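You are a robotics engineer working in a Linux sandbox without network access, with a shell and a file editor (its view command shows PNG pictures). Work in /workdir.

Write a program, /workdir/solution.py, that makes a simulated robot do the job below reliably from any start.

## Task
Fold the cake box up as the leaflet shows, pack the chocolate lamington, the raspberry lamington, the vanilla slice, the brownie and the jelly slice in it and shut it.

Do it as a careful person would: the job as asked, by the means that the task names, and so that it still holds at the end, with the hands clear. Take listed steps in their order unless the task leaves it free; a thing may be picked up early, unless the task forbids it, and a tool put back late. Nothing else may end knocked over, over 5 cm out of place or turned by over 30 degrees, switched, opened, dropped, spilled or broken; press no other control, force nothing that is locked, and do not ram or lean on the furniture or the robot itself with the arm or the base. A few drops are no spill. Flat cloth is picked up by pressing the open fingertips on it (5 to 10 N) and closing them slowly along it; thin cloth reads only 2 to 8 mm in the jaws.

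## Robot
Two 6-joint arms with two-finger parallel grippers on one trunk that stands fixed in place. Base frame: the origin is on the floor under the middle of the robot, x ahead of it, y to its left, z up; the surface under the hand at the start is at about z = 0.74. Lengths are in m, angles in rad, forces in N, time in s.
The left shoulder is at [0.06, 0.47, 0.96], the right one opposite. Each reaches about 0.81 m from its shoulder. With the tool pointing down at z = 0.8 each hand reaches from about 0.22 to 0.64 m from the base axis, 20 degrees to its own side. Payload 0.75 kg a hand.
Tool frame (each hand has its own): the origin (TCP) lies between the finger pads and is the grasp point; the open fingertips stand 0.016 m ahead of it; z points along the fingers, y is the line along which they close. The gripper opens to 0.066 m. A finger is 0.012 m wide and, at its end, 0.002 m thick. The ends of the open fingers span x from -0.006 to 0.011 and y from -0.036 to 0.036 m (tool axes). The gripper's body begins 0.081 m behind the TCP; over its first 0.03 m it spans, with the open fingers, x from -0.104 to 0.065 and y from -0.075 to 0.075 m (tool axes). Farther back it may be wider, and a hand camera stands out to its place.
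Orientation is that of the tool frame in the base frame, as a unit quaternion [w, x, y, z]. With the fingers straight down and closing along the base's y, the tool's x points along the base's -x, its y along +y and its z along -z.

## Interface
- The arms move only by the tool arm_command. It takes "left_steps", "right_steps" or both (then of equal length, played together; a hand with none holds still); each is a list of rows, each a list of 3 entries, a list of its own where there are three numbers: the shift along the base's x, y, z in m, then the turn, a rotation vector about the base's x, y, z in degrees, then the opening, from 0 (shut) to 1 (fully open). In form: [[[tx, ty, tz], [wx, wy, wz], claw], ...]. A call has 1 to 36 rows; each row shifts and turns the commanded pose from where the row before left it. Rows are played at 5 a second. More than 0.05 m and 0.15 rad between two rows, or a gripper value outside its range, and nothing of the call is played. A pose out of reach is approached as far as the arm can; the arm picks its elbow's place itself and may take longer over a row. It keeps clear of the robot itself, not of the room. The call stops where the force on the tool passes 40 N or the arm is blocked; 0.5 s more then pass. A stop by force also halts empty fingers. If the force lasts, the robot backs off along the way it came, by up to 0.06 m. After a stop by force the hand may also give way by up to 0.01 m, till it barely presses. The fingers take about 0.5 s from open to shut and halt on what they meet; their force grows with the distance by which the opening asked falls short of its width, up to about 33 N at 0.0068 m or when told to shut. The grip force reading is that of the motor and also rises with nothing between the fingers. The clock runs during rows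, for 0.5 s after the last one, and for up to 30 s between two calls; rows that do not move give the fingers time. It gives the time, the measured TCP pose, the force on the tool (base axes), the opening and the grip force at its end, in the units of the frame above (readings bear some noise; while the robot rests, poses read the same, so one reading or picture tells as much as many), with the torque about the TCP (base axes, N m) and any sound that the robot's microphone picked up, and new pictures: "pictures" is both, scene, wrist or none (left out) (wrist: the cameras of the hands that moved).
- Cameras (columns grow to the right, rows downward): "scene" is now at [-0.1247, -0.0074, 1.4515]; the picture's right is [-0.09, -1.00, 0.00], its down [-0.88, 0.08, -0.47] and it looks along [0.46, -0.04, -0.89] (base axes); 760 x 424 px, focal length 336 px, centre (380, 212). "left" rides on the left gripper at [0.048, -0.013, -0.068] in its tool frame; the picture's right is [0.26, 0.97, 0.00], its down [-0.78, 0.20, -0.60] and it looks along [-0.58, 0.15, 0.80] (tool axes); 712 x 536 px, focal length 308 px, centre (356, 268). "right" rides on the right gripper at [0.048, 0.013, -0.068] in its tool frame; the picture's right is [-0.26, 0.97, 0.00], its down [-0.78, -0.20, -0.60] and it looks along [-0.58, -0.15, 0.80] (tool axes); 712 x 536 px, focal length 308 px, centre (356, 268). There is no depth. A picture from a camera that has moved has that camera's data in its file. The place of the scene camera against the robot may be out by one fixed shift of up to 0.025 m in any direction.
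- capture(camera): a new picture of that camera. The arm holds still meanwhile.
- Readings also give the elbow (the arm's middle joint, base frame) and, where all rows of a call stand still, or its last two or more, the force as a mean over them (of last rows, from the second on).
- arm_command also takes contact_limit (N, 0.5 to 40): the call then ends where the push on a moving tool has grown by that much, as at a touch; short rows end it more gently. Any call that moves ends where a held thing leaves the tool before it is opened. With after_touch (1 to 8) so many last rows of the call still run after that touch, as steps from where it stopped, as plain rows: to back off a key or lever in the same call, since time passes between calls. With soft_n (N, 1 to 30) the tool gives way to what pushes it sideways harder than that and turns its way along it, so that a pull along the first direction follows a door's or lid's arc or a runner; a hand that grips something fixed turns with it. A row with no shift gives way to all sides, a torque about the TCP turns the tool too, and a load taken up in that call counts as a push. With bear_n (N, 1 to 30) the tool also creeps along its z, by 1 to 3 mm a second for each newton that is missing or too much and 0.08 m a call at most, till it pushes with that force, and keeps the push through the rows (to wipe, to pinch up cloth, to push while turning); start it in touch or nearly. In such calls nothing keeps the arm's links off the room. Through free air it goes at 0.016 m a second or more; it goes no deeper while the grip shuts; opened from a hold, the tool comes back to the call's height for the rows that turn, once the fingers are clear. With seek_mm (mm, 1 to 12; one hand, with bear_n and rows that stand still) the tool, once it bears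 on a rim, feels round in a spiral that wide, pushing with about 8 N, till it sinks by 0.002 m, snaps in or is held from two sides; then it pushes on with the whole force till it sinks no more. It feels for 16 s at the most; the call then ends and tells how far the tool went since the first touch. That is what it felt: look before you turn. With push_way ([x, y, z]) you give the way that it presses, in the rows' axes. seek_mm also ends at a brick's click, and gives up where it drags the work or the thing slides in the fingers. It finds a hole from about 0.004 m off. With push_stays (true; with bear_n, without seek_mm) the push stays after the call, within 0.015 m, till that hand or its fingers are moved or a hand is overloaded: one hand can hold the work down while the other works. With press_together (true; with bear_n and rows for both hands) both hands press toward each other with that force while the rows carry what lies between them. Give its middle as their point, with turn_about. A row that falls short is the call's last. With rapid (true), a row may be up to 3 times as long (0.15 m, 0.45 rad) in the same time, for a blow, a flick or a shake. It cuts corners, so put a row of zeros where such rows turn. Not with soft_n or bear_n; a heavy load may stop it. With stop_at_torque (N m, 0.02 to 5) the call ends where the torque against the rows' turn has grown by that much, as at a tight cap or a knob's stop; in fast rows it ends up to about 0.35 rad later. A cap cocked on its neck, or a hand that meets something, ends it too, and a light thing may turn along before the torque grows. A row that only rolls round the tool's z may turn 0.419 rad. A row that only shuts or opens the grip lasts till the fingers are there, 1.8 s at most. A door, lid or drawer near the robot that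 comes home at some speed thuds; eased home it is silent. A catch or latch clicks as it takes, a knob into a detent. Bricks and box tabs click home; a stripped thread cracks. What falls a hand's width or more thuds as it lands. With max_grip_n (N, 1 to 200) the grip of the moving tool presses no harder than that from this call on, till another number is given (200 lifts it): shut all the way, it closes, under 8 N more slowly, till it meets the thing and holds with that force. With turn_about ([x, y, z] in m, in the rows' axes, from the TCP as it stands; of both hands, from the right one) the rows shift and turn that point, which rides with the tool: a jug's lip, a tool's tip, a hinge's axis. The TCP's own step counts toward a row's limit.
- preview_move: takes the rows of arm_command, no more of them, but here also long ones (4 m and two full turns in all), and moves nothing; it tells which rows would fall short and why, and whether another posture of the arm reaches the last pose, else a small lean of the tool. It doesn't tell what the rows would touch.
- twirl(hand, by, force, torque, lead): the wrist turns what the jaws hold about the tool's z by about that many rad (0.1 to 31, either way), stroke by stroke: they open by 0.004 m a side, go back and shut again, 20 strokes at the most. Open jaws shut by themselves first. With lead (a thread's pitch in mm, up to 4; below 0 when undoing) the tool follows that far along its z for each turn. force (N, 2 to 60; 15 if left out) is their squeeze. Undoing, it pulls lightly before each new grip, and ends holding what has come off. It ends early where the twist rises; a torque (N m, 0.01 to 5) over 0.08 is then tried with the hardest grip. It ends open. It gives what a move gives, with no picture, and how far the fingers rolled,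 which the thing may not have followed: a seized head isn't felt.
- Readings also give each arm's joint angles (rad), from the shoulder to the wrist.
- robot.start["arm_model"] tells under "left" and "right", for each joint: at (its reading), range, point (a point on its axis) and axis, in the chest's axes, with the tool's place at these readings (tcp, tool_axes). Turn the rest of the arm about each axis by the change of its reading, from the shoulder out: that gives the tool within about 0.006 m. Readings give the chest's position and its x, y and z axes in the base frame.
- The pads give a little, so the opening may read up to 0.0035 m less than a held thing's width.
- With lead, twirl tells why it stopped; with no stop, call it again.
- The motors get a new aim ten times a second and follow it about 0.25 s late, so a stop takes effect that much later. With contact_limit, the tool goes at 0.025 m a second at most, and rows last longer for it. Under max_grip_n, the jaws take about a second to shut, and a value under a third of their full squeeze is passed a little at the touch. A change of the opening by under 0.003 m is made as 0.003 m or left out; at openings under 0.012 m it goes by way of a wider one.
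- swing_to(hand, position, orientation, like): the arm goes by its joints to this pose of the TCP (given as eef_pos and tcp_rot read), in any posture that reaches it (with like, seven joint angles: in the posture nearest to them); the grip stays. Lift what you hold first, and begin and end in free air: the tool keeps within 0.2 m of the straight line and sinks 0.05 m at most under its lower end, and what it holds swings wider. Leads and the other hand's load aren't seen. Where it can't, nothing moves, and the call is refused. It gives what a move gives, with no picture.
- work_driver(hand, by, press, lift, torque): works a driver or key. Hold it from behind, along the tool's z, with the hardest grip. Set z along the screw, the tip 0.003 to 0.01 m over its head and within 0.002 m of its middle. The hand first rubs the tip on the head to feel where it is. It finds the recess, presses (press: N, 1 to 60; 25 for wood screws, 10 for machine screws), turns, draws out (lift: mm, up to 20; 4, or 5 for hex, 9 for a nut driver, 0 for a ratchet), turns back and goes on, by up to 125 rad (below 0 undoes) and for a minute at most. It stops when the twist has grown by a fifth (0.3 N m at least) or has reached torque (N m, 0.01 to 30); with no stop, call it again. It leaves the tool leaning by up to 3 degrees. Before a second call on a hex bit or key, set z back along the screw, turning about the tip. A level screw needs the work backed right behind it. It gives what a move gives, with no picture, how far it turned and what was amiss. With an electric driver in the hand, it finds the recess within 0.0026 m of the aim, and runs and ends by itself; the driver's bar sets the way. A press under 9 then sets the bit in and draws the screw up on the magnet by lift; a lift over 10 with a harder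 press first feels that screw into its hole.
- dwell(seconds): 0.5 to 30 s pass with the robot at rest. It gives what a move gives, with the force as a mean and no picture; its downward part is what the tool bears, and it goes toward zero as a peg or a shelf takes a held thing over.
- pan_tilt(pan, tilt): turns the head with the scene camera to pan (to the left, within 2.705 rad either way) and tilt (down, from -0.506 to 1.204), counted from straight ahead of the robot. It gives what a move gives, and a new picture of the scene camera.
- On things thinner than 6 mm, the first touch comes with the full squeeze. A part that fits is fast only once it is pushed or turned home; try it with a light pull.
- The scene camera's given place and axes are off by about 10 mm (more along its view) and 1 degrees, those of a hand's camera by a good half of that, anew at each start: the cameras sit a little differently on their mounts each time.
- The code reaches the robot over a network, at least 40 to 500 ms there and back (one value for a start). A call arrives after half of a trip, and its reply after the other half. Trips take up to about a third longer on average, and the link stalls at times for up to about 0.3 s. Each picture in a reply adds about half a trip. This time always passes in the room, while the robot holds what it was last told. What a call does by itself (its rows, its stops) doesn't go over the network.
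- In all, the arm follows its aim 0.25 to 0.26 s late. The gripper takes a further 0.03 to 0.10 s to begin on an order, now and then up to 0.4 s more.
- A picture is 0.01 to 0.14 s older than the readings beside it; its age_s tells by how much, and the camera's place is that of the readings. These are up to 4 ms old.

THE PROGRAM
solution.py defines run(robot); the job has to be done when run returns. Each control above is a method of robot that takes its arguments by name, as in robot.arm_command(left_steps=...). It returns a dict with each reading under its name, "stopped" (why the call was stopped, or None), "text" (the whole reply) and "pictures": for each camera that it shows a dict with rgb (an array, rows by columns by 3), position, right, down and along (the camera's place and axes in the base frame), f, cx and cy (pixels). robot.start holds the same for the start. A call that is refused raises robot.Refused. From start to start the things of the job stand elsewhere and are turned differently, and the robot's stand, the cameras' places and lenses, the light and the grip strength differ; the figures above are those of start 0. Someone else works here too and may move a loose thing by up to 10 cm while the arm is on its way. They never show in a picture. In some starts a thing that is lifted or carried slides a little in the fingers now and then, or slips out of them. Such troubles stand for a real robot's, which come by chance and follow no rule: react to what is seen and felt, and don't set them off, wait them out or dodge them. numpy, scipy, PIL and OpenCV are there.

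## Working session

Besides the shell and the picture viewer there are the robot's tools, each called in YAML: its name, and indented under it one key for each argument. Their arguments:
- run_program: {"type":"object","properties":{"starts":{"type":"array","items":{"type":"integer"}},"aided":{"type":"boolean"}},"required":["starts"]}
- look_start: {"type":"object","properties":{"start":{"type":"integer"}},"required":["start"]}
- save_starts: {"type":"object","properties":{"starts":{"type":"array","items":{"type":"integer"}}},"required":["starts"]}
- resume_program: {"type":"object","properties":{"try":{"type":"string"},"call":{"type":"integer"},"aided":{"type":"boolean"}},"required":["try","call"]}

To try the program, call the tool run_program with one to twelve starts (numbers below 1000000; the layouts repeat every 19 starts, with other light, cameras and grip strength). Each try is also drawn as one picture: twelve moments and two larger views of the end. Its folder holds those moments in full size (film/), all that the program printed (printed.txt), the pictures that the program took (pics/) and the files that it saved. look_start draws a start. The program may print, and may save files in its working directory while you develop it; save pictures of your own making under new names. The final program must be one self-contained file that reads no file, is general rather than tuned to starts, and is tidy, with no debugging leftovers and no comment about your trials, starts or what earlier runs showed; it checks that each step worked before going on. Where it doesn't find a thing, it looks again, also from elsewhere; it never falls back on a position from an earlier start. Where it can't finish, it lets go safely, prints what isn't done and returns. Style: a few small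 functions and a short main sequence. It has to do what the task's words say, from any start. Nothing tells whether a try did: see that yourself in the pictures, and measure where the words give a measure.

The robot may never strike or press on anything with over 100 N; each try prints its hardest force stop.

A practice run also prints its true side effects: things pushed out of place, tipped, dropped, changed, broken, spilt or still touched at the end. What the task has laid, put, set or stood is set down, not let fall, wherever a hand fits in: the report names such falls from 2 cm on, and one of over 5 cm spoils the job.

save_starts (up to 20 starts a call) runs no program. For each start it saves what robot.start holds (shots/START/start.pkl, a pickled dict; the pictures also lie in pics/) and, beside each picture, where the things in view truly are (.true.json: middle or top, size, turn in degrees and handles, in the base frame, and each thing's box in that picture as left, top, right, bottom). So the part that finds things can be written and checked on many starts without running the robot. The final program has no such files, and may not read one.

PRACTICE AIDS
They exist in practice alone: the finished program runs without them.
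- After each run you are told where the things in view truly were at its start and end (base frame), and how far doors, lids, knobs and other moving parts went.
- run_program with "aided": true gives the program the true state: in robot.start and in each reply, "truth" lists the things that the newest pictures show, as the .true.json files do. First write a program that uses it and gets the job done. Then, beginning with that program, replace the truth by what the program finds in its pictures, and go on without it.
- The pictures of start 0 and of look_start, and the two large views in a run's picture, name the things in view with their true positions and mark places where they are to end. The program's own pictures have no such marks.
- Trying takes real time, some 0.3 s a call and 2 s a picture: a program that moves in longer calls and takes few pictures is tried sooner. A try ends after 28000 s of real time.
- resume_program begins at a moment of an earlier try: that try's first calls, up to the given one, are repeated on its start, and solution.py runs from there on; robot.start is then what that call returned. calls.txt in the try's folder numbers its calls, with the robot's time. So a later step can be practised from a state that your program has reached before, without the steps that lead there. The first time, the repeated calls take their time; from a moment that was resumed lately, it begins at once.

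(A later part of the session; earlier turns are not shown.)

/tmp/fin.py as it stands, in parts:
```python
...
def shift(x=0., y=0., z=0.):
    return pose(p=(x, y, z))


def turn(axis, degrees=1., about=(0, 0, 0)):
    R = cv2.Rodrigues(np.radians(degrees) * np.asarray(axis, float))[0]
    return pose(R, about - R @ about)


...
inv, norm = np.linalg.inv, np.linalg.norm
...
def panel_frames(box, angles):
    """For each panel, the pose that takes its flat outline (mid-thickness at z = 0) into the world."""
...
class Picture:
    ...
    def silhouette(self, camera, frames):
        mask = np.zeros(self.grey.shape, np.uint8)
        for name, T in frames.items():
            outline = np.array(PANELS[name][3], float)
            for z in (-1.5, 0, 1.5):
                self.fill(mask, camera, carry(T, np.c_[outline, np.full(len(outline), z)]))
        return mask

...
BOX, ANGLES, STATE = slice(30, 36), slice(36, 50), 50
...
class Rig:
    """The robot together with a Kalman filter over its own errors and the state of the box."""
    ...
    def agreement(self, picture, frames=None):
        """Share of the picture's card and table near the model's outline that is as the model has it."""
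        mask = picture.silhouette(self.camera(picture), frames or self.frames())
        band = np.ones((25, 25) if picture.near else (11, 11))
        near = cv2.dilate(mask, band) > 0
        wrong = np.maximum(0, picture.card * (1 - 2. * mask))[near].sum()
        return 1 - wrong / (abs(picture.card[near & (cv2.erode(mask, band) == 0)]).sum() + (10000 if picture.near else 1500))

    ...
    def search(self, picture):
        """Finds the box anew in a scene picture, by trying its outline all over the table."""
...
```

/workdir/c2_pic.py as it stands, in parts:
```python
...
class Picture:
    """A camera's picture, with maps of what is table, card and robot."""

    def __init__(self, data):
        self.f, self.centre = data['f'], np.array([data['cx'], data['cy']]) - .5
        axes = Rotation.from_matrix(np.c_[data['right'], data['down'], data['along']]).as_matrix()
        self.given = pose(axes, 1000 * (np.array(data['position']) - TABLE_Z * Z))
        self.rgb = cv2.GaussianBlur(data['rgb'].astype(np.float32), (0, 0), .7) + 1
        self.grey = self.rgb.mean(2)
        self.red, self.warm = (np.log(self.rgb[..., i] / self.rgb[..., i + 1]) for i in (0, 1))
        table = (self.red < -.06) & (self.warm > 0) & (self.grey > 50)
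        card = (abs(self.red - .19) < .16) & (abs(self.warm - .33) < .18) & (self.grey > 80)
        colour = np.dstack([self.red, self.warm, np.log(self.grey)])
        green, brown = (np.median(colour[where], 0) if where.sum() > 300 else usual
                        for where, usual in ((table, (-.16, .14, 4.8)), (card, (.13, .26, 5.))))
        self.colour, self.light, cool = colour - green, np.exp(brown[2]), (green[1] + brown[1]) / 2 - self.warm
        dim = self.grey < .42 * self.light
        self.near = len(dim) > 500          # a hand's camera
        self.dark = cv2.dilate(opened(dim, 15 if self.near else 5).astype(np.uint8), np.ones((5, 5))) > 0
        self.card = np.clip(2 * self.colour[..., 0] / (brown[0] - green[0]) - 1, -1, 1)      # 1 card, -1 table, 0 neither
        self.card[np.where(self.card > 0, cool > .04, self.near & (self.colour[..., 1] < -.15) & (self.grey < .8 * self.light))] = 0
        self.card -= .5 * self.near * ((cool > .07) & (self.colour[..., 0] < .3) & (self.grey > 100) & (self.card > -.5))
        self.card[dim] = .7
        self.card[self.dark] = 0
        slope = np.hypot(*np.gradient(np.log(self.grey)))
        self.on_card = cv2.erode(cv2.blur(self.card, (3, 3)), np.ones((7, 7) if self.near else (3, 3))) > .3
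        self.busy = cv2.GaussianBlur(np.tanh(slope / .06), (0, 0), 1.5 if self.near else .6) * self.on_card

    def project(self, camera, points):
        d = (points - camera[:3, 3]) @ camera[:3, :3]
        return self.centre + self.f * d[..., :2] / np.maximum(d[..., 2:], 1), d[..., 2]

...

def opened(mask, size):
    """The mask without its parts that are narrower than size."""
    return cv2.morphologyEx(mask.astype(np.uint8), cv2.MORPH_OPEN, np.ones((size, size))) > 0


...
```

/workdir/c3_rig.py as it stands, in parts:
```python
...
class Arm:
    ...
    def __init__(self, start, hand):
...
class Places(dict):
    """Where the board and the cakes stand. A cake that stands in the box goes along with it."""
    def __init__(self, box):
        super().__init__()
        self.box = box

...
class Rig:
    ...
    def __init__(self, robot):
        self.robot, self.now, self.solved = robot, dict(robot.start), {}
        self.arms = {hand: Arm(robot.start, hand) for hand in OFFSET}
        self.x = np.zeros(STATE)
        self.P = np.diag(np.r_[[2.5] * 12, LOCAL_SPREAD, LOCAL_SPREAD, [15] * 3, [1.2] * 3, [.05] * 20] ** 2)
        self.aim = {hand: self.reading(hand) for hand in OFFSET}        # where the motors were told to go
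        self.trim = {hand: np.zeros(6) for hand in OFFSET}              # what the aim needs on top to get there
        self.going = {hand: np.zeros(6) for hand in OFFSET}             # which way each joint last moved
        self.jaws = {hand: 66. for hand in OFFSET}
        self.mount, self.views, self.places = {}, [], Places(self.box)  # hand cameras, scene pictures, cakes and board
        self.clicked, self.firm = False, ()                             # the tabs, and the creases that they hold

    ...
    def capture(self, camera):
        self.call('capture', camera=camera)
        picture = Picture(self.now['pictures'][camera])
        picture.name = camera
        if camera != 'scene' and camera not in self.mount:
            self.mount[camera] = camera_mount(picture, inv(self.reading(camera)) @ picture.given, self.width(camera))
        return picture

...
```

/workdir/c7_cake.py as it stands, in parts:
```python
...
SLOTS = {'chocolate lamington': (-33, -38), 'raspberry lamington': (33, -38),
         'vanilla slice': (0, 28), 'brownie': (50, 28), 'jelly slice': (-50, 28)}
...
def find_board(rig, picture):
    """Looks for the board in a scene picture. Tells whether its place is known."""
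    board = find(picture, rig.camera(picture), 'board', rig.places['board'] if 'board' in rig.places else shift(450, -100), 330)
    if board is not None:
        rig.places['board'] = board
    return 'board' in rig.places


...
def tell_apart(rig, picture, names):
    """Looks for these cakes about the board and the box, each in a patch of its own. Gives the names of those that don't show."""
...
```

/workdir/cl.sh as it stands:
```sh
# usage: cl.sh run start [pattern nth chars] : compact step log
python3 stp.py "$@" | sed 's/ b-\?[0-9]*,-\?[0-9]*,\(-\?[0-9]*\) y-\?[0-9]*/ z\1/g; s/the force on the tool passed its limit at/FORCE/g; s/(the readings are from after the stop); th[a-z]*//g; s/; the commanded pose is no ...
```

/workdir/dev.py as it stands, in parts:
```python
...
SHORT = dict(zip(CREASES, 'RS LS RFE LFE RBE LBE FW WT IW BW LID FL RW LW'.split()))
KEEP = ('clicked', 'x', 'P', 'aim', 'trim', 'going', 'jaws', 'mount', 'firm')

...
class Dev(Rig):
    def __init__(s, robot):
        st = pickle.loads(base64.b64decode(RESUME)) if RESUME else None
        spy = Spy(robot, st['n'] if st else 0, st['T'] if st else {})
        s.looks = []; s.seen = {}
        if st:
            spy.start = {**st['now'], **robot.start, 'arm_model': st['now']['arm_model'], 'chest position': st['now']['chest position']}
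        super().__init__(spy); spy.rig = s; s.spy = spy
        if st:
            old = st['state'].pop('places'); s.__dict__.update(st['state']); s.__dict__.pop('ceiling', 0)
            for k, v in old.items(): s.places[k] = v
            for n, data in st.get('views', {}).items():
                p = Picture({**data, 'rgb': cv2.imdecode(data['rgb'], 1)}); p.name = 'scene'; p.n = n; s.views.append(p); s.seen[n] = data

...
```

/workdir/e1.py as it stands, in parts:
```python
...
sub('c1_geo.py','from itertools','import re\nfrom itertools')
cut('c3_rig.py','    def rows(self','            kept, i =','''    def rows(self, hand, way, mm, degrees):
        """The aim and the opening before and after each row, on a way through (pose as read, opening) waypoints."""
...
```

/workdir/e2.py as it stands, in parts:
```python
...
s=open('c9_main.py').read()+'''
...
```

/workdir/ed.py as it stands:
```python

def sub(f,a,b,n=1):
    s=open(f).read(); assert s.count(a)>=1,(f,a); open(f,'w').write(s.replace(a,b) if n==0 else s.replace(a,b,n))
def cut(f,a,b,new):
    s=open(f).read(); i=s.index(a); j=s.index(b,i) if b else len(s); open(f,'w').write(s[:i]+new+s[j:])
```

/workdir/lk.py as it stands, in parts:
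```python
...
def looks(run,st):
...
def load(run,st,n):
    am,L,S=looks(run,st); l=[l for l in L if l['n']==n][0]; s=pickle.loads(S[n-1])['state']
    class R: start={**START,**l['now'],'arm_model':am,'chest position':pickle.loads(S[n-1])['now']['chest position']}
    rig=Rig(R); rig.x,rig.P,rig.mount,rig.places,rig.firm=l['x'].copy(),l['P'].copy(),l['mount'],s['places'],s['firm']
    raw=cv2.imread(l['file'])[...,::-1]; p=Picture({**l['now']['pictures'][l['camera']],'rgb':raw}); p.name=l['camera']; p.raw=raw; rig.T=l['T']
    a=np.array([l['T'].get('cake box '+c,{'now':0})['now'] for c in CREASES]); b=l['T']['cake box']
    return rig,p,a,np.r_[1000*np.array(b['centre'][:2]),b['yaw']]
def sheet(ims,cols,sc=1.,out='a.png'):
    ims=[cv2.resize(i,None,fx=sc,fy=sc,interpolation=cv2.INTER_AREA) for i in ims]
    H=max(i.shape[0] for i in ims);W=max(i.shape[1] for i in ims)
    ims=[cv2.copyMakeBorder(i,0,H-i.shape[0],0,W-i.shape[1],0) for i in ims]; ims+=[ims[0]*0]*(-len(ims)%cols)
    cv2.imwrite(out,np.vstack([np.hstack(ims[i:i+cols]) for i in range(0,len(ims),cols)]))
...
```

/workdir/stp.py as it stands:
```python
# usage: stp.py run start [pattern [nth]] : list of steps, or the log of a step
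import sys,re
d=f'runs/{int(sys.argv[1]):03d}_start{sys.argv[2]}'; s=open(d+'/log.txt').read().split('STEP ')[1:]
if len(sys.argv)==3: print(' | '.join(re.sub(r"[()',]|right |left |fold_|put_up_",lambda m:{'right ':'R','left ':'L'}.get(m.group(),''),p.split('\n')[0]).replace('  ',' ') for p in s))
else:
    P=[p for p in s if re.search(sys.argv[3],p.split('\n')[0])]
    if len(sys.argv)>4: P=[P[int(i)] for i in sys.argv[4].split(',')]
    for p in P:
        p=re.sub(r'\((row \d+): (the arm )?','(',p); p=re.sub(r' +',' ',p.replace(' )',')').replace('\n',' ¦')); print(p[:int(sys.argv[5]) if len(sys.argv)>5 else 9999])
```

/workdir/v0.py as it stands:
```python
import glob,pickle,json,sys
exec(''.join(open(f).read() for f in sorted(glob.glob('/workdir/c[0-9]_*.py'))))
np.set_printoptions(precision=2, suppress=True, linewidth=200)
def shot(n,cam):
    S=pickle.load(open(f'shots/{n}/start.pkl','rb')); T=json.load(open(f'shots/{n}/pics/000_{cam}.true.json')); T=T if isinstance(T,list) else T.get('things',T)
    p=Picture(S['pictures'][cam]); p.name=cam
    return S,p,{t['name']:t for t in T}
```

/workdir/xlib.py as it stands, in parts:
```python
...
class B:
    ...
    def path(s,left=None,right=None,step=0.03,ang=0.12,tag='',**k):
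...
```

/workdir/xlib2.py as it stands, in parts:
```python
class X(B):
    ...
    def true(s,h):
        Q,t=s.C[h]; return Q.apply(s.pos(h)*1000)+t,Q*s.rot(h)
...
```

```bash
cd /workdir && sh cl.sh 70 49 lock_front 1 3500; cat lk.py; cat sv.py
```

```text
lock_front () 286 ¦
import glob,pickle,sys
exec(open('v0.py').read()); RESUME=''; exec(open('dev.py').read())
START=pickle.load(open('shots/10/start.pkl','rb'))
_L={}
def looks(run,st):
    if (run,st) not in _L:
        d=f'runs/{run:03d}_start{st}/'; am,L=pickle.load(open(d+'looks.pkl','rb'))
        fs=sorted([f for f in glob.glob(d+'pics/*.png') if '/000_' not in f],key=lambda f:int(f.split('/')[-1].split('_')[0])); i=0
        for l in L:
            pos=np.array(l['now']['pictures'][l['camera']]['position'])
            while i<len(fs) and not(fs[i].endswith(l['camera']+'.png') and norm(np.array(json.load(open(fs[i][:-3]+'json'))['position'])-pos)<1e-3): i+=1
            l['file']=fs[i] if i<len(fs) else None; i+=1
        _L[run,st]=am,L,pickle.load(open(d+'states.pkl','rb'))
    return _L[run,st]
def load(run,st,n):
    am,L,S=looks(run,st); l=[l for l in L if l['n']==n][0]; s=pickle.loads(S[n-1])['state']
    class R: start={**START,**l['now'],'arm_model':am,'chest position':pickle.loads(S[n-1])['now']['chest position']}
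    rig=Rig(R); rig.x,rig.P,rig.mount,rig.places,rig.firm=l['x'].copy(),l['P'].copy(),l['mount'],s['places'],s['firm']
    raw=cv2.imread(l['file'])[...,::-1]; p=Picture({**l['now']['pictures'][l['camera']],'rgb':raw}); p.name=l['camera']; p.raw=raw; rig.T=l['T']
    a=np.array([l['T'].get('cake box '+c,{'now':0})['now'] for c in CREASES]); b=l['T']['cake box']
    return rig,p,a,np.r_[1000*np.array(b['centre'][:2]),b['yaw']]
def sheet(ims,cols,sc=1.,out='a.png'):
    ims=[cv2.resize(i,None,fx=sc,fy=sc,interpolation=cv2.INTER_AREA) for i in ims]
    H=max(i.shape[0] for i in ims);W=max(i.shape[1] for i in ims)
    ims=[cv2.copyMakeBorder(i,0,H-i.shape[0],0,W-i.shape[1],0) for i in ims]; ims+=[ims[0]*0]*(-len(ims)%cols)
    cv2.imwrite(out,np.vstack([np.hstack(ims[i:i+cols]) for i in range(0,len(ims),cols)]))
def draw(rig,p,x=None,label=''):
    im=np.ascontiguousarray(p.raw[...,::-1]); x=rig.x if x is None else x
    if p.name=='scene': im=cv2.resize(im,None,fx=2,fy=2,interpolation=cv2.INTER_CUBIC)
    _,P,uv,n,inner=p.edge_points(rig.camera(p,x),rig.frames(x))
    for u,i in zip(uv,inner): cv2.circle(im,tuple(np.round((u*2+.5) if p.name=='scene' else u).astype(int)),1 if p.name=='scene' else 2,(255,0,0) if i else (255,0,255),-1)
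    if p.name!='scene': im=im[::-1,::-1].copy()
    else: im=im[150:686,250:962].copy()
    cv2.putText(im,label,(4,22),0,.7,(0,255,255),2); return im
# usage: sv.py run start n... : montage of overlays
import cv2,sys,glob,numpy as np
d=f'runs/{int(sys.argv[1]):03d}_start{sys.argv[2]}/'; a=[]
for n in sys.argv[3:]:
    f=glob.glob(d+f'see_{int(n):03d}_*')[0]; i=cv2.imread(f)
    if 'scene' in f: i=i[20:420,0:530]
    i=cv2.resize(i,(600,452)); cv2.putText(i,n,(5,25),0,.8,(0,255,255),2); a.append(i)
if len(a)%2: a.append(a[0]*0)
cv2.imwrite('a.png',np.vstack([np.hstack(a[i:i+2]) for i in range(0,len(a),2)]))
```

```bash
cd /workdir && cat > /tmp/a.py <<'EOF'
import sys; sys.path.insert(0,'/workdir')
exec(open('lk.py').read())
rig,p,a,b=load(70,38,4)
im=np.ascontiguousarray(p.raw[...,::-1]); c=((p.card+1)*127).astype(np.uint8); c=cv2.cvtColor(c,cv2.COLOR_GRAY2BGR)
sheet([im,c,cv2.imread('runs/070_start38/see_004_scene.jpg'),cv2.imread('runs/070_start38/pics/001_scene.png')],2)
print(p.light)
for (u,v) in [(150,230),(200,260),(330,150),(430,330),(600,250),(500,150)]: print(u,v,p.raw[v,u],p.red[v,u],p.warm[v,u],p.grey[v,u])
EOF
python3 /tmp/a.py
```

```text
159.98438
150 230 [204 177 154] 0.1388963 0.14012155 178.97762
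200 260 [138 145 116] -0.044801332 0.22679241 134.06238
330 150 [215 168 113] 0.24237128 0.37853143 166.84508
430 330 [151 149 118] 0.015657935 0.22720529 141.18042
600 250 [133 106  82] 0.21687184 0.2579698 108.10974
500 150 [167  90  48] 0.5928618 0.5556346 107.0449
```

View /workdir/a.png

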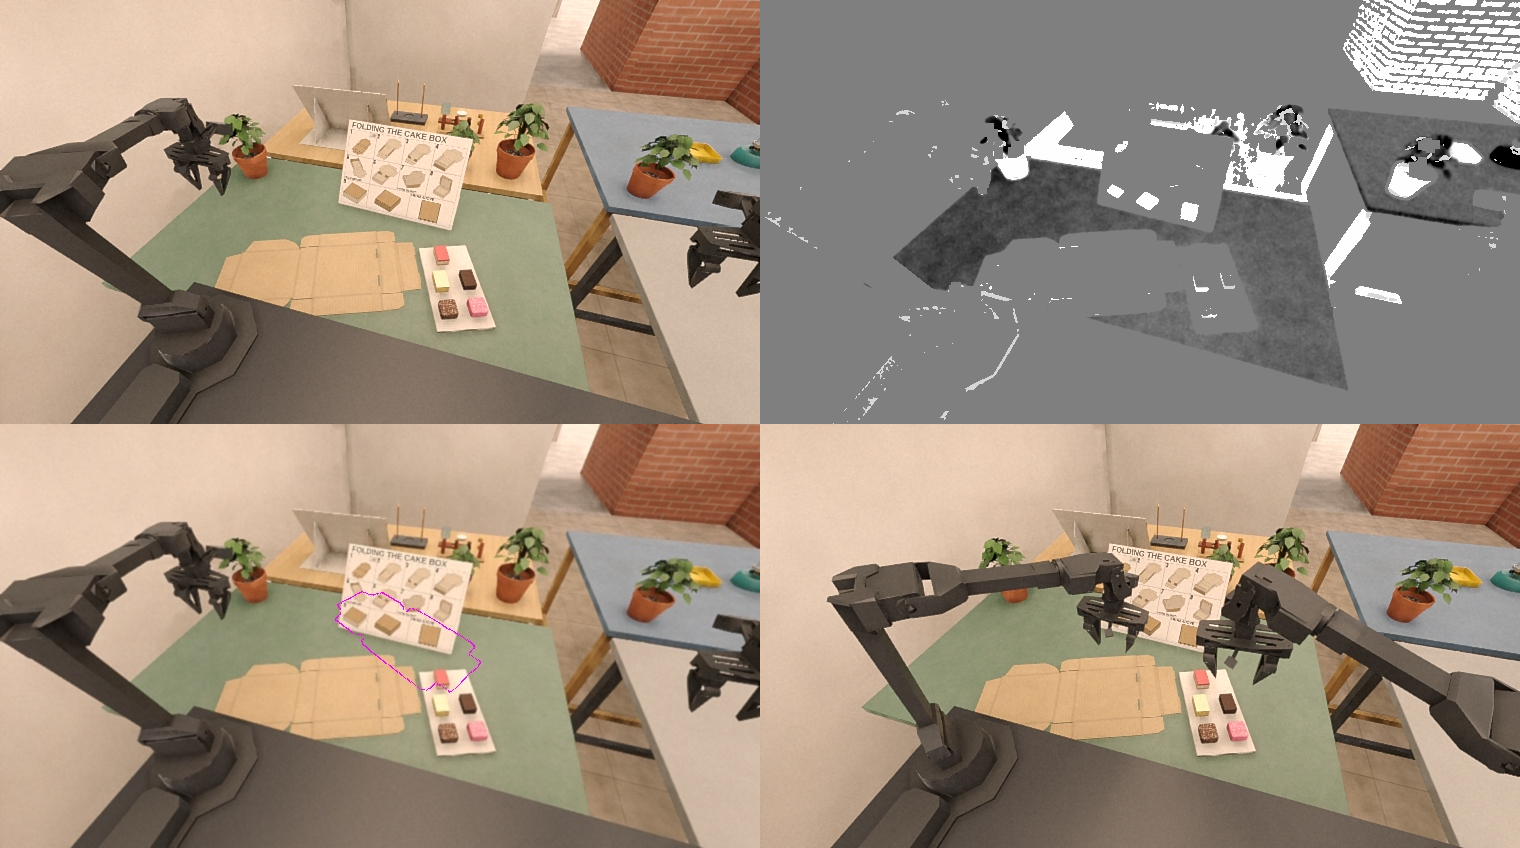

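save_starts:
  starts: [1000,1001,1002,1003,1004,1005,1006,1007,1008,1009,1010,1011,1012,1013,1014,1015,1016,1017,1018,38]

```text
shots/1000: start.pkl, pics/000_scene.true.json, pics/000_right.true.json, pics/000_left.true.json
shots/1001: start.pkl, pics/000_scene.true.json, pics/000_right.true.json, pics/000_left.true.json
shots/1002: start.pkl, pics/000_scene.true.json, pics/000_right.true.json, pics/000_left.true.json
shots/1003: start.pkl, pics/000_scene.true.json, pics/000_right.true.json, pics/000_left.true.json
shots/1004: start.pkl, pics/000_scene.true.json, pics/000_right.true.json, pics/000_left.true.json
shots/1005: start.pkl, pics/000_scene.true.json, pics/000_right.true.json, pics/000_left.true.json
shots/1006: start.pkl, pics/000_scene.true.json, pics/000_right.true.json, pics/000_left.true.json
shots/1007: start.pkl, pics/000_scene.true.json, pics/000_right.true.json, pics/000_left.true.json
shots/1008: start.pkl, pics/000_scene.true.json, pics/000_right.true.json, pics/000_left.true.json
shots/1009: start.pkl, pics/000_scene.true.json, pics/000_right.true.json, pics/000_left.true.json
shots/1010: start.pkl, pics/000_scene.true.json, pics/000_right.true.json, pics/000_left.true.json
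shots/1011: start.pkl, pics/000_scene.true.json, pics/000_right.true.json, pics/000_left.true.json
shots/1012: start.pkl, pics/000_scene.true.json, pics/000_right.true.json, pics/000_left.true.json
shots/1013: start.pkl, pics/000_scene.true.json, pics/000_right.true.json, pics/000_left.true.json
shots/1014: start.pkl, pics/000_scene.true.json, pics/000_right.true.json, pics/000_left.true.json
shots/1015: start.pkl, pics/000_scene.true.json, pics/000_right.true.json, pics/000_left.true.json
shots/1016: start.pkl, pics/000_scene.true.json, pics/000_right.true.json, pics/000_left.true.json
shots/1017: start.pkl, pics/000_scene.true.json, pics/000_right.true.json, pics/000_left.true.json
shots/1018: start.pkl, pics/000_scene.true.json, pics/000_right.true.json, pics/000_left.true.json
shots/38: start.pkl, pics/000_scene.true.json, pics/000_right.true.json, pics/000_left.true.json
```

save_starts:
  starts: [1019,1020,1021,1022,1023,1024,1025,1026,1027,1028,1029,1030,1031,1032,1033,1034,1035,1036,1037,1038]

```text
shots/1019: start.pkl, pics/000_scene.true.json, pics/000_right.true.json, pics/000_left.true.json
shots/1020: start.pkl, pics/000_scene.true.json, pics/000_right.true.json, pics/000_left.true.json
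shots/1021: start.pkl, pics/000_scene.true.json, pics/000_right.true.json, pics/000_left.true.json
shots/1022: start.pkl, pics/000_scene.true.json, pics/000_right.true.json, pics/000_left.true.json
shots/1023: start.pkl, pics/000_scene.true.json, pics/000_right.true.json, pics/000_left.true.json
shots/1024: start.pkl, pics/000_scene.true.json, pics/000_right.true.json, pics/000_left.true.json
shots/1025: start.pkl, pics/000_scene.true.json, pics/000_right.true.json, pics/000_left.true.json
shots/1026: start.pkl, pics/000_scene.true.json, pics/000_right.true.json, pics/000_left.true.json
shots/1027: start.pkl, pics/000_scene.true.json, pics/000_right.true.json, pics/000_left.true.json
shots/1028: start.pkl, pics/000_scene.true.json, pics/000_right.true.json, pics/000_left.true.json
shots/1029: start.pkl, pics/000_scene.true.json, pics/000_right.true.json, pics/000_left.true.json
shots/1030: start.pkl, pics/000_scene.true.json, pics/000_right.true.json, pics/000_left.true.json
shots/1031: start.pkl, pics/000_scene.true.json, pics/000_right.true.json, pics/000_left.true.json
shots/1032: start.pkl, pics/000_scene.true.json, pics/000_right.true.json, pics/000_left.true.json
shots/1033: start.pkl, pics/000_scene.true.json, pics/000_right.true.json, pics/000_left.true.json
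shots/1034: start.pkl, pics/000_scene.true.json, pics/000_right.true.json, pics/000_left.true.json
shots/1035: start.pkl, pics/000_scene.true.json, pics/000_right.true.json, pics/000_left.true.json
shots/1036: start.pkl, pics/000_scene.true.json, pics/000_right.true.json, pics/000_left.true.json
shots/1037: start.pkl, pics/000_scene.true.json, pics/000_right.true.json, pics/000_left.true.json
shots/1038: start.pkl, pics/000_scene.true.json, pics/000_right.true.json, pics/000_left.true.json
```

save_starts:
  starts: [1039,1040,1041,1042,1043,1044,1045,1046,1047,1048,1049,1050,1051,1052,1053,1054,1055,1056,1057,1058]

```text
shots/1039: start.pkl, pics/000_scene.true.json, pics/000_right.true.json, pics/000_left.true.json
shots/1040: start.pkl, pics/000_scene.true.json, pics/000_right.true.json, pics/000_left.true.json
shots/1041: start.pkl, pics/000_scene.true.json, pics/000_right.true.json, pics/000_left.true.json
shots/1042: start.pkl, pics/000_scene.true.json, pics/000_right.true.json, pics/000_left.true.json
shots/1043: start.pkl, pics/000_scene.true.json, pics/000_right.true.json, pics/000_left.true.json
shots/1044: start.pkl, pics/000_scene.true.json, pics/000_right.true.json, pics/000_left.true.json
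shots/1045: start.pkl, pics/000_scene.true.json, pics/000_right.true.json, pics/000_left.true.json
shots/1046: start.pkl, pics/000_scene.true.json, pics/000_right.true.json, pics/000_left.true.json
shots/1047: start.pkl, pics/000_scene.true.json, pics/000_right.true.json, pics/000_left.true.json
shots/1048: start.pkl, pics/000_scene.true.json, pics/000_right.true.json, pics/000_left.true.json
shots/1049: start.pkl, pics/000_scene.true.json, pics/000_right.true.json, pics/000_left.true.json
shots/1050: start.pkl, pics/000_scene.true.json, pics/000_right.true.json, pics/000_left.true.json
shots/1051: start.pkl, pics/000_scene.true.json, pics/000_right.true.json, pics/000_left.true.json
shots/1052: start.pkl, pics/000_scene.true.json, pics/000_right.true.json, pics/000_left.true.json
shots/1053: start.pkl, pics/000_scene.true.json, pics/000_right.true.json, pics/000_left.true.json
shots/1054: start.pkl, pics/000_scene.true.json, pics/000_right.true.json, pics/000_left.true.json
shots/1055: start.pkl, pics/000_scene.true.json, pics/000_right.true.json, pics/000_left.true.json
shots/1056: start.pkl, pics/000_scene.true.json, pics/000_right.true.json, pics/000_left.true.json
shots/1057: start.pkl, pics/000_scene.true.json, pics/000_right.true.json, pics/000_left.true.json
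shots/1058: start.pkl, pics/000_scene.true.json, pics/000_right.true.json, pics/000_left.true.json
```

save_starts:
  starts: [1059,1060,1061,1062,1063,1064,1065,1066,1067,1068,1069,1070,1071,1072,1073,1074,1075,1076,1077,1078]

```text
shots/1059: start.pkl, pics/000_scene.true.json, pics/000_right.true.json, pics/000_left.true.json
shots/1060: start.pkl, pics/000_scene.true.json, pics/000_right.true.json, pics/000_left.true.json
shots/1061: start.pkl, pics/000_scene.true.json, pics/000_right.true.json, pics/000_left.true.json
shots/1062: start.pkl, pics/000_scene.true.json, pics/000_right.true.json, pics/000_left.true.json
shots/1063: start.pkl, pics/000_scene.true.json, pics/000_right.true.json, pics/000_left.true.json
shots/1064: start.pkl, pics/000_scene.true.json, pics/000_right.true.json, pics/000_left.true.json
shots/1065: start.pkl, pics/000_scene.true.json, pics/000_right.true.json, pics/000_left.true.json
shots/1066: start.pkl, pics/000_scene.true.json, pics/000_right.true.json, pics/000_left.true.json
shots/1067: start.pkl, pics/000_scene.true.json, pics/000_right.true.json, pics/000_left.true.json
shots/1068: start.pkl, pics/000_scene.true.json, pics/000_right.true.json, pics/000_left.true.json
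shots/1069: start.pkl, pics/000_scene.true.json, pics/000_right.true.json, pics/000_left.true.json
shots/1070: start.pkl, pics/000_scene.true.json, pics/000_right.true.json, pics/000_left.true.json
shots/1071: start.pkl, pics/000_scene.true.json, pics/000_right.true.json, pics/000_left.true.json
shots/1072: start.pkl, pics/000_scene.true.json, pics/000_right.true.json, pics/000_left.true.json
shots/1073: start.pkl, pics/000_scene.true.json, pics/000_right.true.json, pics/000_left.true.json
shots/1074: start.pkl, pics/000_scene.true.json, pics/000_right.true.json, pics/000_left.true.json
shots/1075: start.pkl, pics/000_scene.true.json, pics/000_right.true.json, pics/000_left.true.json
shots/1076: start.pkl, pics/000_scene.true.json, pics/000_right.true.json, pics/000_left.true.json
shots/1077: start.pkl, pics/000_scene.true.json, pics/000_right.true.json, pics/000_left.true.json
shots/1078: start.pkl, pics/000_scene.true.json, pics/000_right.true.json, pics/000_left.true.json
```

save_starts:
  starts: [1079,1080,1081,1082,1083,1084,1085,1086,1087,1088,1089,1090,1091,1092,1093,1094,1095,1096,1097,1098]

```text
shots/1079: start.pkl, pics/000_scene.true.json, pics/000_right.true.json, pics/000_left.true.json
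shots/1080: start.pkl, pics/000_scene.true.json, pics/000_right.true.json, pics/000_left.true.json
shots/1081: start.pkl, pics/000_scene.true.json, pics/000_right.true.json, pics/000_left.true.json
shots/1082: start.pkl, pics/000_scene.true.json, pics/000_right.true.json, pics/000_left.true.json
shots/1083: start.pkl, pics/000_scene.true.json, pics/000_right.true.json, pics/000_left.true.json
shots/1084: start.pkl, pics/000_scene.true.json, pics/000_right.true.json, pics/000_left.true.json
shots/1085: start.pkl, pics/000_scene.true.json, pics/000_right.true.json, pics/000_left.true.json
shots/1086: start.pkl, pics/000_scene.true.json, pics/000_right.true.json, pics/000_left.true.json
shots/1087: start.pkl, pics/000_scene.true.json, pics/000_right.true.json, pics/000_left.true.json
shots/1088: start.pkl, pics/000_scene.true.json, pics/000_right.true.json, pics/000_left.true.json
shots/1089: start.pkl, pics/000_scene.true.json, pics/000_right.true.json, pics/000_left.true.json
shots/1090: start.pkl, pics/000_scene.true.json, pics/000_right.true.json, pics/000_left.true.json
shots/1091: start.pkl, pics/000_scene.true.json, pics/000_right.true.json, pics/000_left.true.json
shots/1092: start.pkl, pics/000_scene.true.json, pics/000_right.true.json, pics/000_left.true.json
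shots/1093: start.pkl, pics/000_scene.true.json, pics/000_right.true.json, pics/000_left.true.json
shots/1094: start.pkl, pics/000_scene.true.json, pics/000_right.true.json, pics/000_left.true.json
shots/1095: start.pkl, pics/000_scene.true.json, pics/000_right.true.json, pics/000_left.true.json
shots/1096: start.pkl, pics/000_scene.true.json, pics/000_right.true.json, pics/000_left.true.json
shots/1097: start.pkl, pics/000_scene.true.json, pics/000_right.true.json, pics/000_left.true.json
shots/1098: start.pkl, pics/000_scene.true.json, pics/000_right.true.json, pics/000_left.true.json
```

```bash
cd /workdir && ls shots | wc -l; cat v0.py; python3 -c "
import json;d=json.load(open('shots/38/pics/000_scene.true.json'));print(str(d)[:900])"; nproc
```

```text
119
import glob,pickle,json,sys
exec(''.join(open(f).read() for f in sorted(glob.glob('/workdir/c[0-9]_*.py'))))
np.set_printoptions(precision=2, suppress=True, linewidth=200)
def shot(n,cam):
    S=pickle.load(open(f'shots/{n}/start.pkl','rb')); T=json.load(open(f'shots/{n}/pics/000_{cam}.true.json')); T=T if isinstance(T,list) else T.get('things',T)
    p=Picture(S['pictures'][cam]); p.name=cam
    return S,p,{t['name']:t for t in T}
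{'time_s': 0.0, 'things': [{'name': 'cake box', 'centre': [0.381, 0.274, 0.741], 'size': [0.183, 0.193, 0.003], 'yaw': 20.0, 'tilt': 0, 'foot_top_z': [0.74, 0.743], 'box': [312, 243, 382, 298]}, {'name': 'chocolate lamington', 'centre': [0.316, -0.028, 0.764], 'size': [0.044, 0.044, 0.028], 'yaw': -70.0, 'tilt': 0, 'foot_top_z': [0.75, 0.778], 'box': [438, 299, 459, 320]}, {'name': 'cake box inside', 'top': [0.38, 0.276, 0.743], 'size': [0.156, 0.156], 'yaw': 20.0}, {'name': 'raspberry lamington', 'centre': [0.343, -0.1, 0.764], 'size': [0.044, 0.044, 0.028], 'yaw': -70.0, 'tilt': 0, 'foot_top_z': [0.75, 0.778], 'box': [466, 297, 489, 318]}, {'name': 'vanilla slice', 'centre': [0.396, 0.002, 0.763], 'size': [0.036, 0.054, 0.027], 'yaw': -70.0, 'tilt': 0, 'foot_top_z': [0.75, 0.777], 'box': [432, 270, 450, 293]}, {'name': 'brownie', 'centre': [0.423, -0.07, 0.762], 'size': [0.036, 0.054, 
2
```

```bash
cd /workdir && cat > k1.py <<'EOF'
exec(open('v0.py').read())
import os
def masks(n,cam):
    S,p,T=shot(n,cam); _,_,Ts=shot(n,'scene')
    b=Ts['cake box']; B=shift(*(1000*np.array(b['centre'][:2])))@turn(Z,b['yaw'])
    m=p.silhouette(p.given,panel_frames(B,np.zeros(14)))
    k=31 if p.near else 13
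    card=cv2.erode(m,np.ones((k,k)))>0
    ring=(cv2.dilate(m,np.ones((5*k,5*k)))>0)&~(cv2.dilate(m,np.ones((k,k)))>0)
    g=p.grey; ok=g>np.percentile(g[card],80)*.6 if card.sum()>200 else g>70
    c=np.dstack([p.red,p.warm,g])
    cc=np.median(c[card&ok],0) if (card&ok).sum()>200 else np.full(3,np.nan)
    r=ring&(g>(cc[2]*.55 if cc[2]==cc[2] else 70))
    if r.sum()>200:
        lo=np.percentile(p.red[r],15); t=r&(p.red<lo+.1); tt=np.median(c[t],0)
    else: tt=np.full(3,np.nan)
    return tt,cc
R={}
for n in sorted(map(int,os.listdir('shots'))):
    for cam in ('scene','left','right'):
        try: R[n,cam]=np.r_[masks(n,cam)]
        except KeyError: pass
pickle.dump(R,open('cols.pkl','wb'))
for cam in ('scene','left','right'):
    A=np.array([v for (n,c),v in R.items() if c==cam]); N=np.array([n for (n,c),v in R.items() if c==cam]); A=np.c_[A,A[:,3:5]-A[:,:2],A[:,5]/A[:,2]]
    print(cam,np.isfinite(A[:,0]).sum(),np.isfinite(A[:,3]).sum()); print(np.nanpercentile(A,[0,2,10,50,90,98,100],axis=0))
    for j in (0,1,2): o=np.argsort(np.nan_to_num(A[:,j],nan=np.nanmedian(A[:,j]))); print(N[o[:4]],N[o[-4:]])
EOF
python3 k1.py
```

```text
scene 119 119
[[ -0.36   0.04  84.27  -0.04   0.16 122.56   0.24   0.03   1.18]
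 [ -0.27   0.09  89.57   0.03   0.17 127.47   0.24   0.05   1.24]
 [ -0.24   0.12  96.25   0.08   0.2  134.91   0.26   0.06   1.28]
 [ -0.18   0.17 111.85   0.12   0.24 151.91   0.3    0.07   1.35]
 [ -0.12   0.23 129.81   0.16   0.3  169.79   0.33   0.09   1.43]
 [ -0.1    0.27 142.79   0.19   0.33 180.44   0.34   0.1    1.53]
 [ -0.02   0.29 149.95   0.22   0.35 197.54   0.36   0.12   1.59]]
[1072 1052 1067 1044] [1095 1063 1083   38]
[1067 1032 1052 1069] [1041 1056 1008 1037]
[1062 1043 1017 1056] [  38    9 1084 1030]
left 119 119
[[ -0.28   0.06  85.71   0.02   0.15 120.91   0.22   0.03   1.12]
 [ -0.25   0.07  90.61   0.06   0.17 122.33   0.23   0.05   1.14]
 [ -0.22   0.11  99.83   0.08   0.19 133.1    0.24   0.06   1.19]
 [ -0.17   0.16 118.43   0.11   0.24 152.51   0.27   0.09   1.3 ]
 [ -0.11   0.23 140.62   0.15   0.3  177.12   0.32   0.12   1.43]
 [ -0.08   0.26 151.58   0.18   0.33 199.37   0.34   0.13   1.51]
 [ -0.06   0.3  155.13   0.19   0.34 214.33   0.35   0.14   1.54]]
[1024 1087 1081   10] [1098 1064 1085 1061]
[1024 1015 1091 1040] [1037 1000 1072    5]
[1062 1072 1056 1070] [1093 1013 1071 1096]
right 103 101
[[ -0.25   0.05  92.56  -0.17   0.07  34.59   0.    -0.12   0.3 ]
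 [ -0.23   0.06 103.71   0.02   0.14 126.95   0.14   0.05   1.01]
 [ -0.19   0.09 109.56   0.08   0.18 138.91   0.21   0.07   1.19]
 [ -0.14   0.15 129.07   0.11   0.23 161.05   0.25   0.09   1.25]
 [ -0.08   0.2  152.06   0.15   0.27 184.68   0.28   0.1    1.33]
 [ -0.04   0.22 166.7    0.19   0.31 198.44   0.29   0.11   1.37]
 [ -0.02   0.24 212.28   0.22   0.32 214.59   0.31   0.11   1.41]]
[1025 1052 1092 1041] [   5 1069 1005 1064]
[1052 1084 1032 1015] [1008 1001 1037    5]
[1045 1070   18 1041] [1030 1096 1002 1064]
```

```bash
cd /workdir && cat > /tmp/e.py <<'EOF'
from ed import *
f='c2_pic.py'
sub(f,"    def __init__(self, data):\n","    def __init__(self, data, gains=1):\n")
sub(f,"self.rgb = cv2.GaussianBlur(data['rgb'].astype(np.float32), (0, 0), .7) + 1","self.rgb = cv2.GaussianBlur((data['rgb'] * gains).astype(np.float32), (0, 0), .7) + 1")
sub(f,"""def opened(mask, size):""",'''def white_balance(data):
    """The gains that give the table its usual colour in a camera's pictures. It is the greenest large thing in front of the robot."""
    picture = Picture(data)
    uv, depth = picture.project(picture.given, np.mgrid[280:650:5, -400:650:5, 0:1].reshape(3, -1).T)
    u, v = uv[(depth > 20) & (uv > 0).all(1) & (uv < picture.grey.shape[::-1]).all(1)].astype(int).T
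    rgb, red, grey = picture.rgb[v, u], picture.red[v, u], picture.grey[v, u]
    lit = grey > .45 * np.percentile(grey, 90)
    return (106, 125, 106) / np.median(rgb[lit & (red < np.percentile(red[lit], 10) + .1)], 0)


def opened(mask, size):''')
f='c3_rig.py'
sub(f,"picture = Picture(self.now['pictures'][camera])","picture = Picture(self.now['pictures'][camera], self.gains[camera])")
sub(f,"""        self.mount, self.views""","""        self.gains = {camera: white_balance(data) for camera, data in robot.start['pictures'].items()}
        self.mount, self.views""")
EOF
PYTHONPATH=/workdir python3 /tmp/e.py; cat > k2.py <<'EOF'
exec(open('v0.py').read())
R=pickle.load(open('cols.pkl','rb')); import os
for cam in ('scene','left','right'):
    E=[];N=[]
    for n in sorted(map(int,os.listdir('shots'))):
        S=pickle.load(open(f'shots/{n}/start.pkl','rb')); g=(106,125,106)/white_balance(S['pictures'][cam])
        c=np.array([np.log(g[0]/g[1]),np.log(g[1]/g[2]),g.mean()]); t=R[n,cam]
        E.append(np.r_[c,c-t[:3],t[3:5]-c[:2],t[5]/c[2]]); N.append(n)
    E=np.array(E);N=np.array(N); print(cam); print(np.nanpercentile(E,[0,2,10,50,90,98,100],axis=0))
    o=np.argsort(-np.nan_to_num(abs(E[:,3])+abs(E[:,4])))[:4]; print(N[o]); print(E[o])
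EOF
python3 k2.py
```

```text
scene
[[ -0.3    0.03  95.7    0.    -0.07   1.38   0.21   0.08   1.14]
 [ -0.24   0.07 102.5    0.01  -0.06   2.09   0.22   0.08   1.15]
 [ -0.19   0.09 107.96   0.01  -0.05   3.39   0.23   0.09   1.17]
 [ -0.14   0.14 125.18   0.04  -0.03  13.04   0.26   0.1    1.22]
 [ -0.1    0.19 140.62   0.06  -0.01  18.85   0.29   0.12   1.28]
 [ -0.06   0.24 149.21   0.07  -0.01  24.85   0.32   0.13   1.31]
 [  0.01   0.24 161.39   0.08  -0.    36.86   0.33   0.13   1.32]]
[1005 1072   13 1062]
[[ -0.12   0.12 141.13   0.08  -0.06  36.86   0.25   0.1    1.17]
 [ -0.3    0.07 123.82   0.06  -0.07  21.98   0.26   0.13   1.14]
 [ -0.12   0.13 112.15   0.07  -0.06  18.37   0.25   0.12   1.2 ]
 [ -0.14   0.14 105.31   0.08  -0.05  21.04   0.26   0.1    1.22]]
left
[[ -0.29   0.04  85.12  -0.05  -0.07 -16.88   0.21   0.04   1.13]
 [ -0.24   0.06  94.25  -0.03  -0.06 -10.82   0.23   0.06   1.15]
 [ -0.21   0.1  101.6   -0.02  -0.03  -4.24   0.24   0.07   1.19]
 [ -0.16   0.15 121.21   0.     0.     1.11   0.26   0.09   1.25]
 [ -0.11   0.21 142.56   0.04   0.02  15.48   0.32   0.11   1.36]
 [ -0.08   0.24 158.05   0.06   0.03  24.36   0.34   0.13   1.42]
 [ -0.05   0.27 168.34   0.09   0.06  29.3    0.35   0.13   1.5 ]]
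[1017 1000 1020 1072]
[[ -0.14   0.17 127.58   0.09  -0.06  24.47   0.24   0.11   1.19]
 [ -0.12   0.19 128.08   0.06  -0.07  26.     0.25   0.12   1.19]
 [ -0.17   0.11 113.65   0.06  -0.06  22.44   0.27   0.12   1.17]
 [ -0.13   0.21 104.96   0.06  -0.06  18.07   0.27   0.11   1.26]]
right
[[ -0.29  -0.05  37.23  -0.12  -0.05 -59.12  -0.02  -0.1    0.3 ]
 [ -0.23   0.05  88.05  -0.03  -0.03 -11.11   0.21   0.06   1.12]
 [ -0.19   0.09 114.58  -0.02  -0.02  -7.24   0.23   0.08   1.17]
 [ -0.13   0.13 128.8    0.    -0.01   1.84   0.25   0.1    1.24]
 [ -0.08   0.18 149.72   0.02  -0.     9.59   0.27   0.11   1.3 ]
 [ -0.05   0.21 158.13   0.03   0.01  12.79   0.28   0.12   1.33]
 [ -0.04   0.23 169.9    0.04   0.01  18.16   0.28   0.12   1.35]]
[1064 1065 1026 1044]
[[ -0.14   0.13 153.16  -0.12  -0.   -59.12   0.22   0.09   1.21]
 [ -0.1    0.16 135.46   0.03  -0.04  12.31   0.25   0.1    1.24]
 [ -0.15   0.1  130.07   0.02  -0.05  18.16   0.26   0.11   1.21]
 [ -0.19   0.09 125.46   0.03  -0.03  11.27   0.27   0.1    1.25]]
```

```bash
cd /workdir && cat > k3.py <<'EOF'
exec(open('lk.py').read()); import os
L=[]
for cam in ('left','right'):
  for n in sorted(map(int,os.listdir('shots'))):
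    S=pickle.load(open(f'shots/{n}/start.pkl','rb')); d=S['pictures'][cam]; g=white_balance(d); c=(106,125,106)/g
    p=Picture(d,g); L.append(((p.card<-.5).mean(),n,cam,c))
L.sort(key=lambda l:l[0]); ims=[]
for f,n,cam,c in L[:14]: print(f'{f:.3f}',n,cam,n%19,c)
for f,n,cam,c in L[:12]:
    d=pickle.load(open(f'shots/{n}/start.pkl','rb'))['pictures'][cam]; ims.append(np.ascontiguousarray(d['rgb'][...,::-1]))
sheet(ims,4,.4)
EOF
python3 k3.py
```

```text
0.070 1094 right 11 [52.8 70.4 58.6]
0.107 1077 right 13 [78.4 97.8 77.8]
0.110 13 right 13 [102.  119.7 107.4]
0.134 1007 left 0 [116.4 130.6 110.7]
0.137 38 left 0 [129.8 151.9 130. ]
0.138 1076 left 12 [119.4 138.7 124.5]
0.141 2 left 2 [ 93.5 116.2  98.4]
0.141 9 left 9 [126.3 140.  122. ]
0.142 1047 left 2 [110.  130.6 102.7]
0.145 1083 left 0 [115.9 128.9 104.8]
0.145 17 left 17 [126.5 142.6 124.9]
0.148 1038 left 12 [ 96.3 111.8  97.1]
0.151 1092 left 9 [ 96.3 108.5  90.2]
0.151 1035 left 9 [131.6 151.2 129.7]
```

View /workdir/a.png

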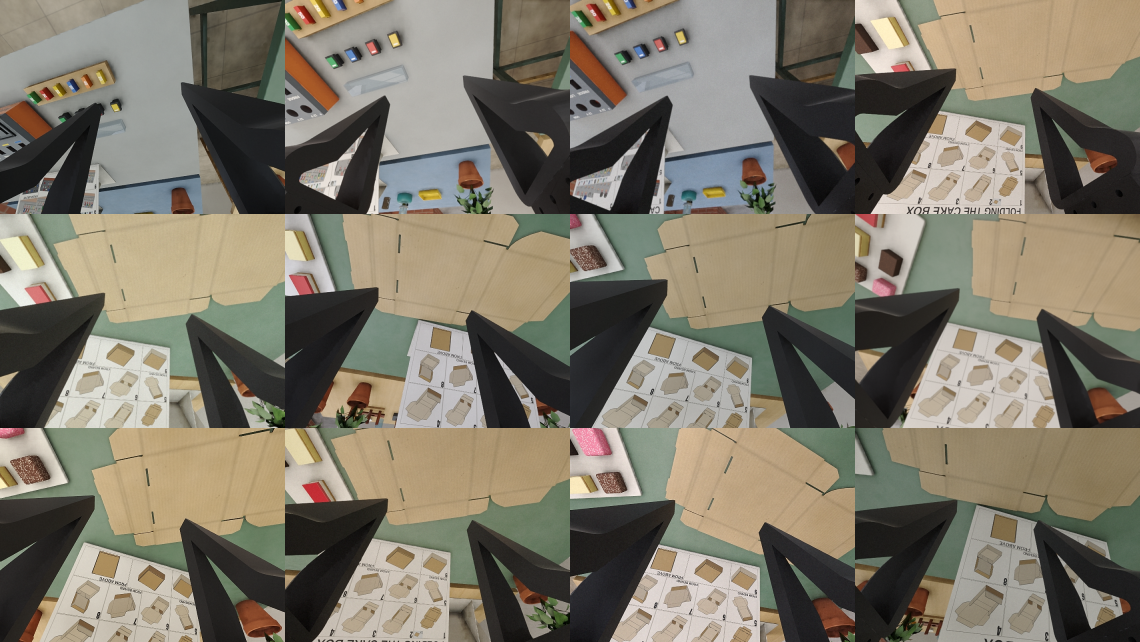

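```bash
cd /workdir && cat > /tmp/e.py <<'EOF'
from ed import *
f='c3_rig.py'
sub(f,"""        picture = Picture(self.now['pictures'][camera], self.gains[camera])
""","""        if camera not in self.gains:
            self.gains[camera] = white_balance(self.now['pictures'][camera])
        picture = Picture(self.now['pictures'][camera], self.gains[camera])
""")
sub(f,"""        self.gains = {camera: white_balance(data) for camera, data in robot.start['pictures'].items()}
        self.mount, self.views, self.places = {}, [], Places(self.box)  # hand cameras, scene pictures, cakes and board
""","""        self.mount, self.gains = {}, {}                                 # the cameras' places and colours
        self.views, self.places = [], Places(self.box)                  # scene pictures; cakes and board
""")
sub('c2_pic.py',"np.percentile(red[lit], 10) + .1","np.percentile(red[lit], 4) + .1")
sub('dev.py',"'mount', 'firm')","'mount', 'firm', 'gains')")
sub('dev.py',"p = Picture({**data, 'rgb': cv2.imdecode(data['rgb'], 1)})","p = Picture({**data, 'rgb': cv2.imdecode(data['rgb'], 1)}, s.gains.get('scene', 1))")
sub('dev.py',"            for k, v in old.items()","            if 'gains' not in st['state']: s.gains = {c: 1 for c in ['scene', *s.mount]}\n            for k, v in old.items()")
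sub('lk.py',"'rgb':raw}); p.name","'rgb':raw},gains(run,st,l['camera'])); p.name")
sub('lk.py',"def load(","""_G={}
def gains(run,st,cam):
    if (run,st,cam) not in _G:
        l=[l for l in looks(run,st)[1] if l['camera']==cam][0]; _G[run,st,cam]=white_balance({**l['now']['pictures'][cam],'rgb':cv2.imread(l['file'])[...,::-1]})
    return _G[run,st,cam]
def load(""")
EOF
PYTHONPATH=/workdir python3 /tmp/e.py; cat > k4.py <<'EOF'
exec(open('lk.py').read()); import os
rows={c:[] for c in ('scene','left','right')}; ims=[]
for run in (66,67,70):
  for d in sorted(glob.glob(f'runs/{run:03d}_start*')):
    st=int(d.split('start')[1])
    for cam in rows:
        L=[l for l in looks(run,st)[1] if l['camera']==cam and l['file']]
        if not L: continue
        g=gains(run,st,cam); M=[]
        for l in L[::max(1,len(L)//8)]:
            p=Picture({**l['now']['pictures'][cam],'rgb':cv2.imread(l['file'])[...,::-1]},g)
            green=np.dstack([p.red,p.warm,np.log(p.grey)])[0,0]-p.colour[0,0]; M.append(np.r_[green[:2],np.exp(green[2]),p.light,(p.card<-.5).mean()])
        rows[cam].append(np.r_[run,st,np.median(M,0),M[0][-1]])
for cam,A in rows.items(): A=np.array(A); print(cam,len(A)); print(np.percentile(A[:,2:],[0,10,50,90,100],axis=0))
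EOF
python3 k4.py
```

```text
scene 34
[[ -0.2   0.1 100.8 103.    0.1   0.1]
 [ -0.2   0.2 103.3 112.7   0.1   0.1]
 [ -0.2   0.2 111.2 121.2   0.2   0.1]
 [ -0.2   0.2 115.7 129.9   0.2   0.2]
 [ -0.1   0.2 125.  142.2   0.2   0.2]]
left 33
[[ -0.2   0.1  94.5 120.8   0.1   0.1]
 [ -0.2   0.1  99.1 124.7   0.2   0.1]
 [ -0.1   0.2 106.4 137.2   0.2   0.2]
 [ -0.1   0.2 121.  150.1   0.3   0.3]
 [ -0.1   0.2 125.5 159.1   0.3   0.3]]
right 26
[[ -0.2   0.1  98.4 102.1   0.1   0.2]
 [ -0.2   0.1 102.6 106.1   0.2   0.2]
 [ -0.2   0.2 116.9 116.3   0.2   0.3]
 [ -0.2   0.2 124.  127.8   0.3   0.3]
 [ -0.1   0.2 128.8 133.1   0.3   0.4]]
```

```bash
cd /workdir && sed -i 's/return (106, 125, 106) \//return (118, 137, 118) \//' c2_pic.py && cat t12.py && cat > k5.py <<'EOF'
exec(open('lk.py').read()); import os
from multiprocessing import Pool
def one(n):
    S=pickle.load(open(f'shots/{n}/start.pkl','rb')); T={t['name']:t for t in json.load(open(f'shots/{n}/pics/000_scene.true.json'))['things']}
    class R: start=S
    rig=Rig(R); d=S['pictures']['scene']; p=Picture(d,white_balance(d)); p.name='scene'; rig.x[BOX][:2]=420,250
    rig.search(p); b=T['cake box']; e=np.r_[rig.x[BOX][:2]-1000*np.array(b['centre'][:2]),rig.x[BOX][5]-b['yaw']]; a=rig.agreement(p)
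    ok=find_board(rig,p); out=''
    if norm(e[:2])>30 or abs(e[2])>4 or a<.85: out+=f' BOX {e} {a:.2f}'
    if not ok: return n,a,out+' no board'
    if 'cake board' in T:
        eb=rig.places['board'][:2,3]-1000*np.array(T['cake board']['centre'][:2])-e[:2]
        if norm(eb)>30: out+=f' board {eb}'
    miss=tell_apart(rig,p,list(SLOTS))
    for c in SLOTS:
        if c in miss: out+=f' miss:{c[:5]}{"" if c in T else "(hid)"}'
        elif c in T and norm(rig.places[c][:2,3]-1000*np.array(T[c]['centre'][:2])-e[:2])>28: out+=f' WRONG:{c[:5]}'
    return n,a,out
with Pool(2) as P: res=P.map(one,sorted(map(int,os.listdir('shots'))))
print(np.percentile([r[1] for r in res],[0,5,50]).round(3).tolist())
for n,a,o in res:
    if o: print(n,n%19,o)
EOF
time python3 k5.py
```

```text
from lk import *
from multiprocessing import Pool
def one(a):
    run,st=a; am,L,S=looks(run,st); out=[]
    for i,l in enumerate(L):
        if l['file'] is None or l['camera']=='scene' or i+1>=len(L) or l['n']-1 not in S: continue
        try:
            rig,p,a,b=load(run,st,l['n'])
            nxt=pickle.loads(S[l['n']])['state']; rig.x=nxt['x']; rig.mount=nxt['mount']
        except Exception as e: continue
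        a0=rig.agreement(p)
        m=(p.colour[...,1]<-.15)&(p.grey<.8*p.light)&(p.card<0); p.card[m]=0
        out.append((run,st,l['n'],a0,rig.agreement(p)))
    return out
if __name__=='__main__':
    R=sum(Pool(4).map(one,[(67,s) for s in (13,6,2,19,22,26,28,29,31,33,34,37)]+[(66,s) for s in (1,4,5,8,11,16,17)]),[])
    R=np.array(R); print(len(R),np.percentile(R[:,3],[1,3,10,50]).round(2).tolist(),np.percentile(R[:,4],[1,3,10,50]).round(2).tolist())
    print('worse',[(int(r[0]),int(r[1]),int(r[2]),round(r[3],2),round(r[4],2)) for r in R.tolist() if r[4]<r[3]-.02])
    print('low',[(int(r[0]),int(r[1]),int(r[2]),round(r[3],2),round(r[4],2)) for r in R.tolist() if min(r[3:])<.8])
[0.872, 0.925, 0.983]
1001 13  WRONG:raspb miss:jelly
1018 11  miss:brown
1026 0  BOX [ 24.4 -22.6  -1.6] 0.99
1042 16  WRONG:brown
1056 11  miss:choco WRONG:brown
1062 17  BOX [-11.1 -31.6  -1.1] 0.99
1076 12  BOX [-28.9  -8.4  -0.2] 0.98
1082 18  BOX [-40.4   8.2  -0.2] 0.98
real	0m46.706s
user	1m27.265s
sys	0m1.343s
```

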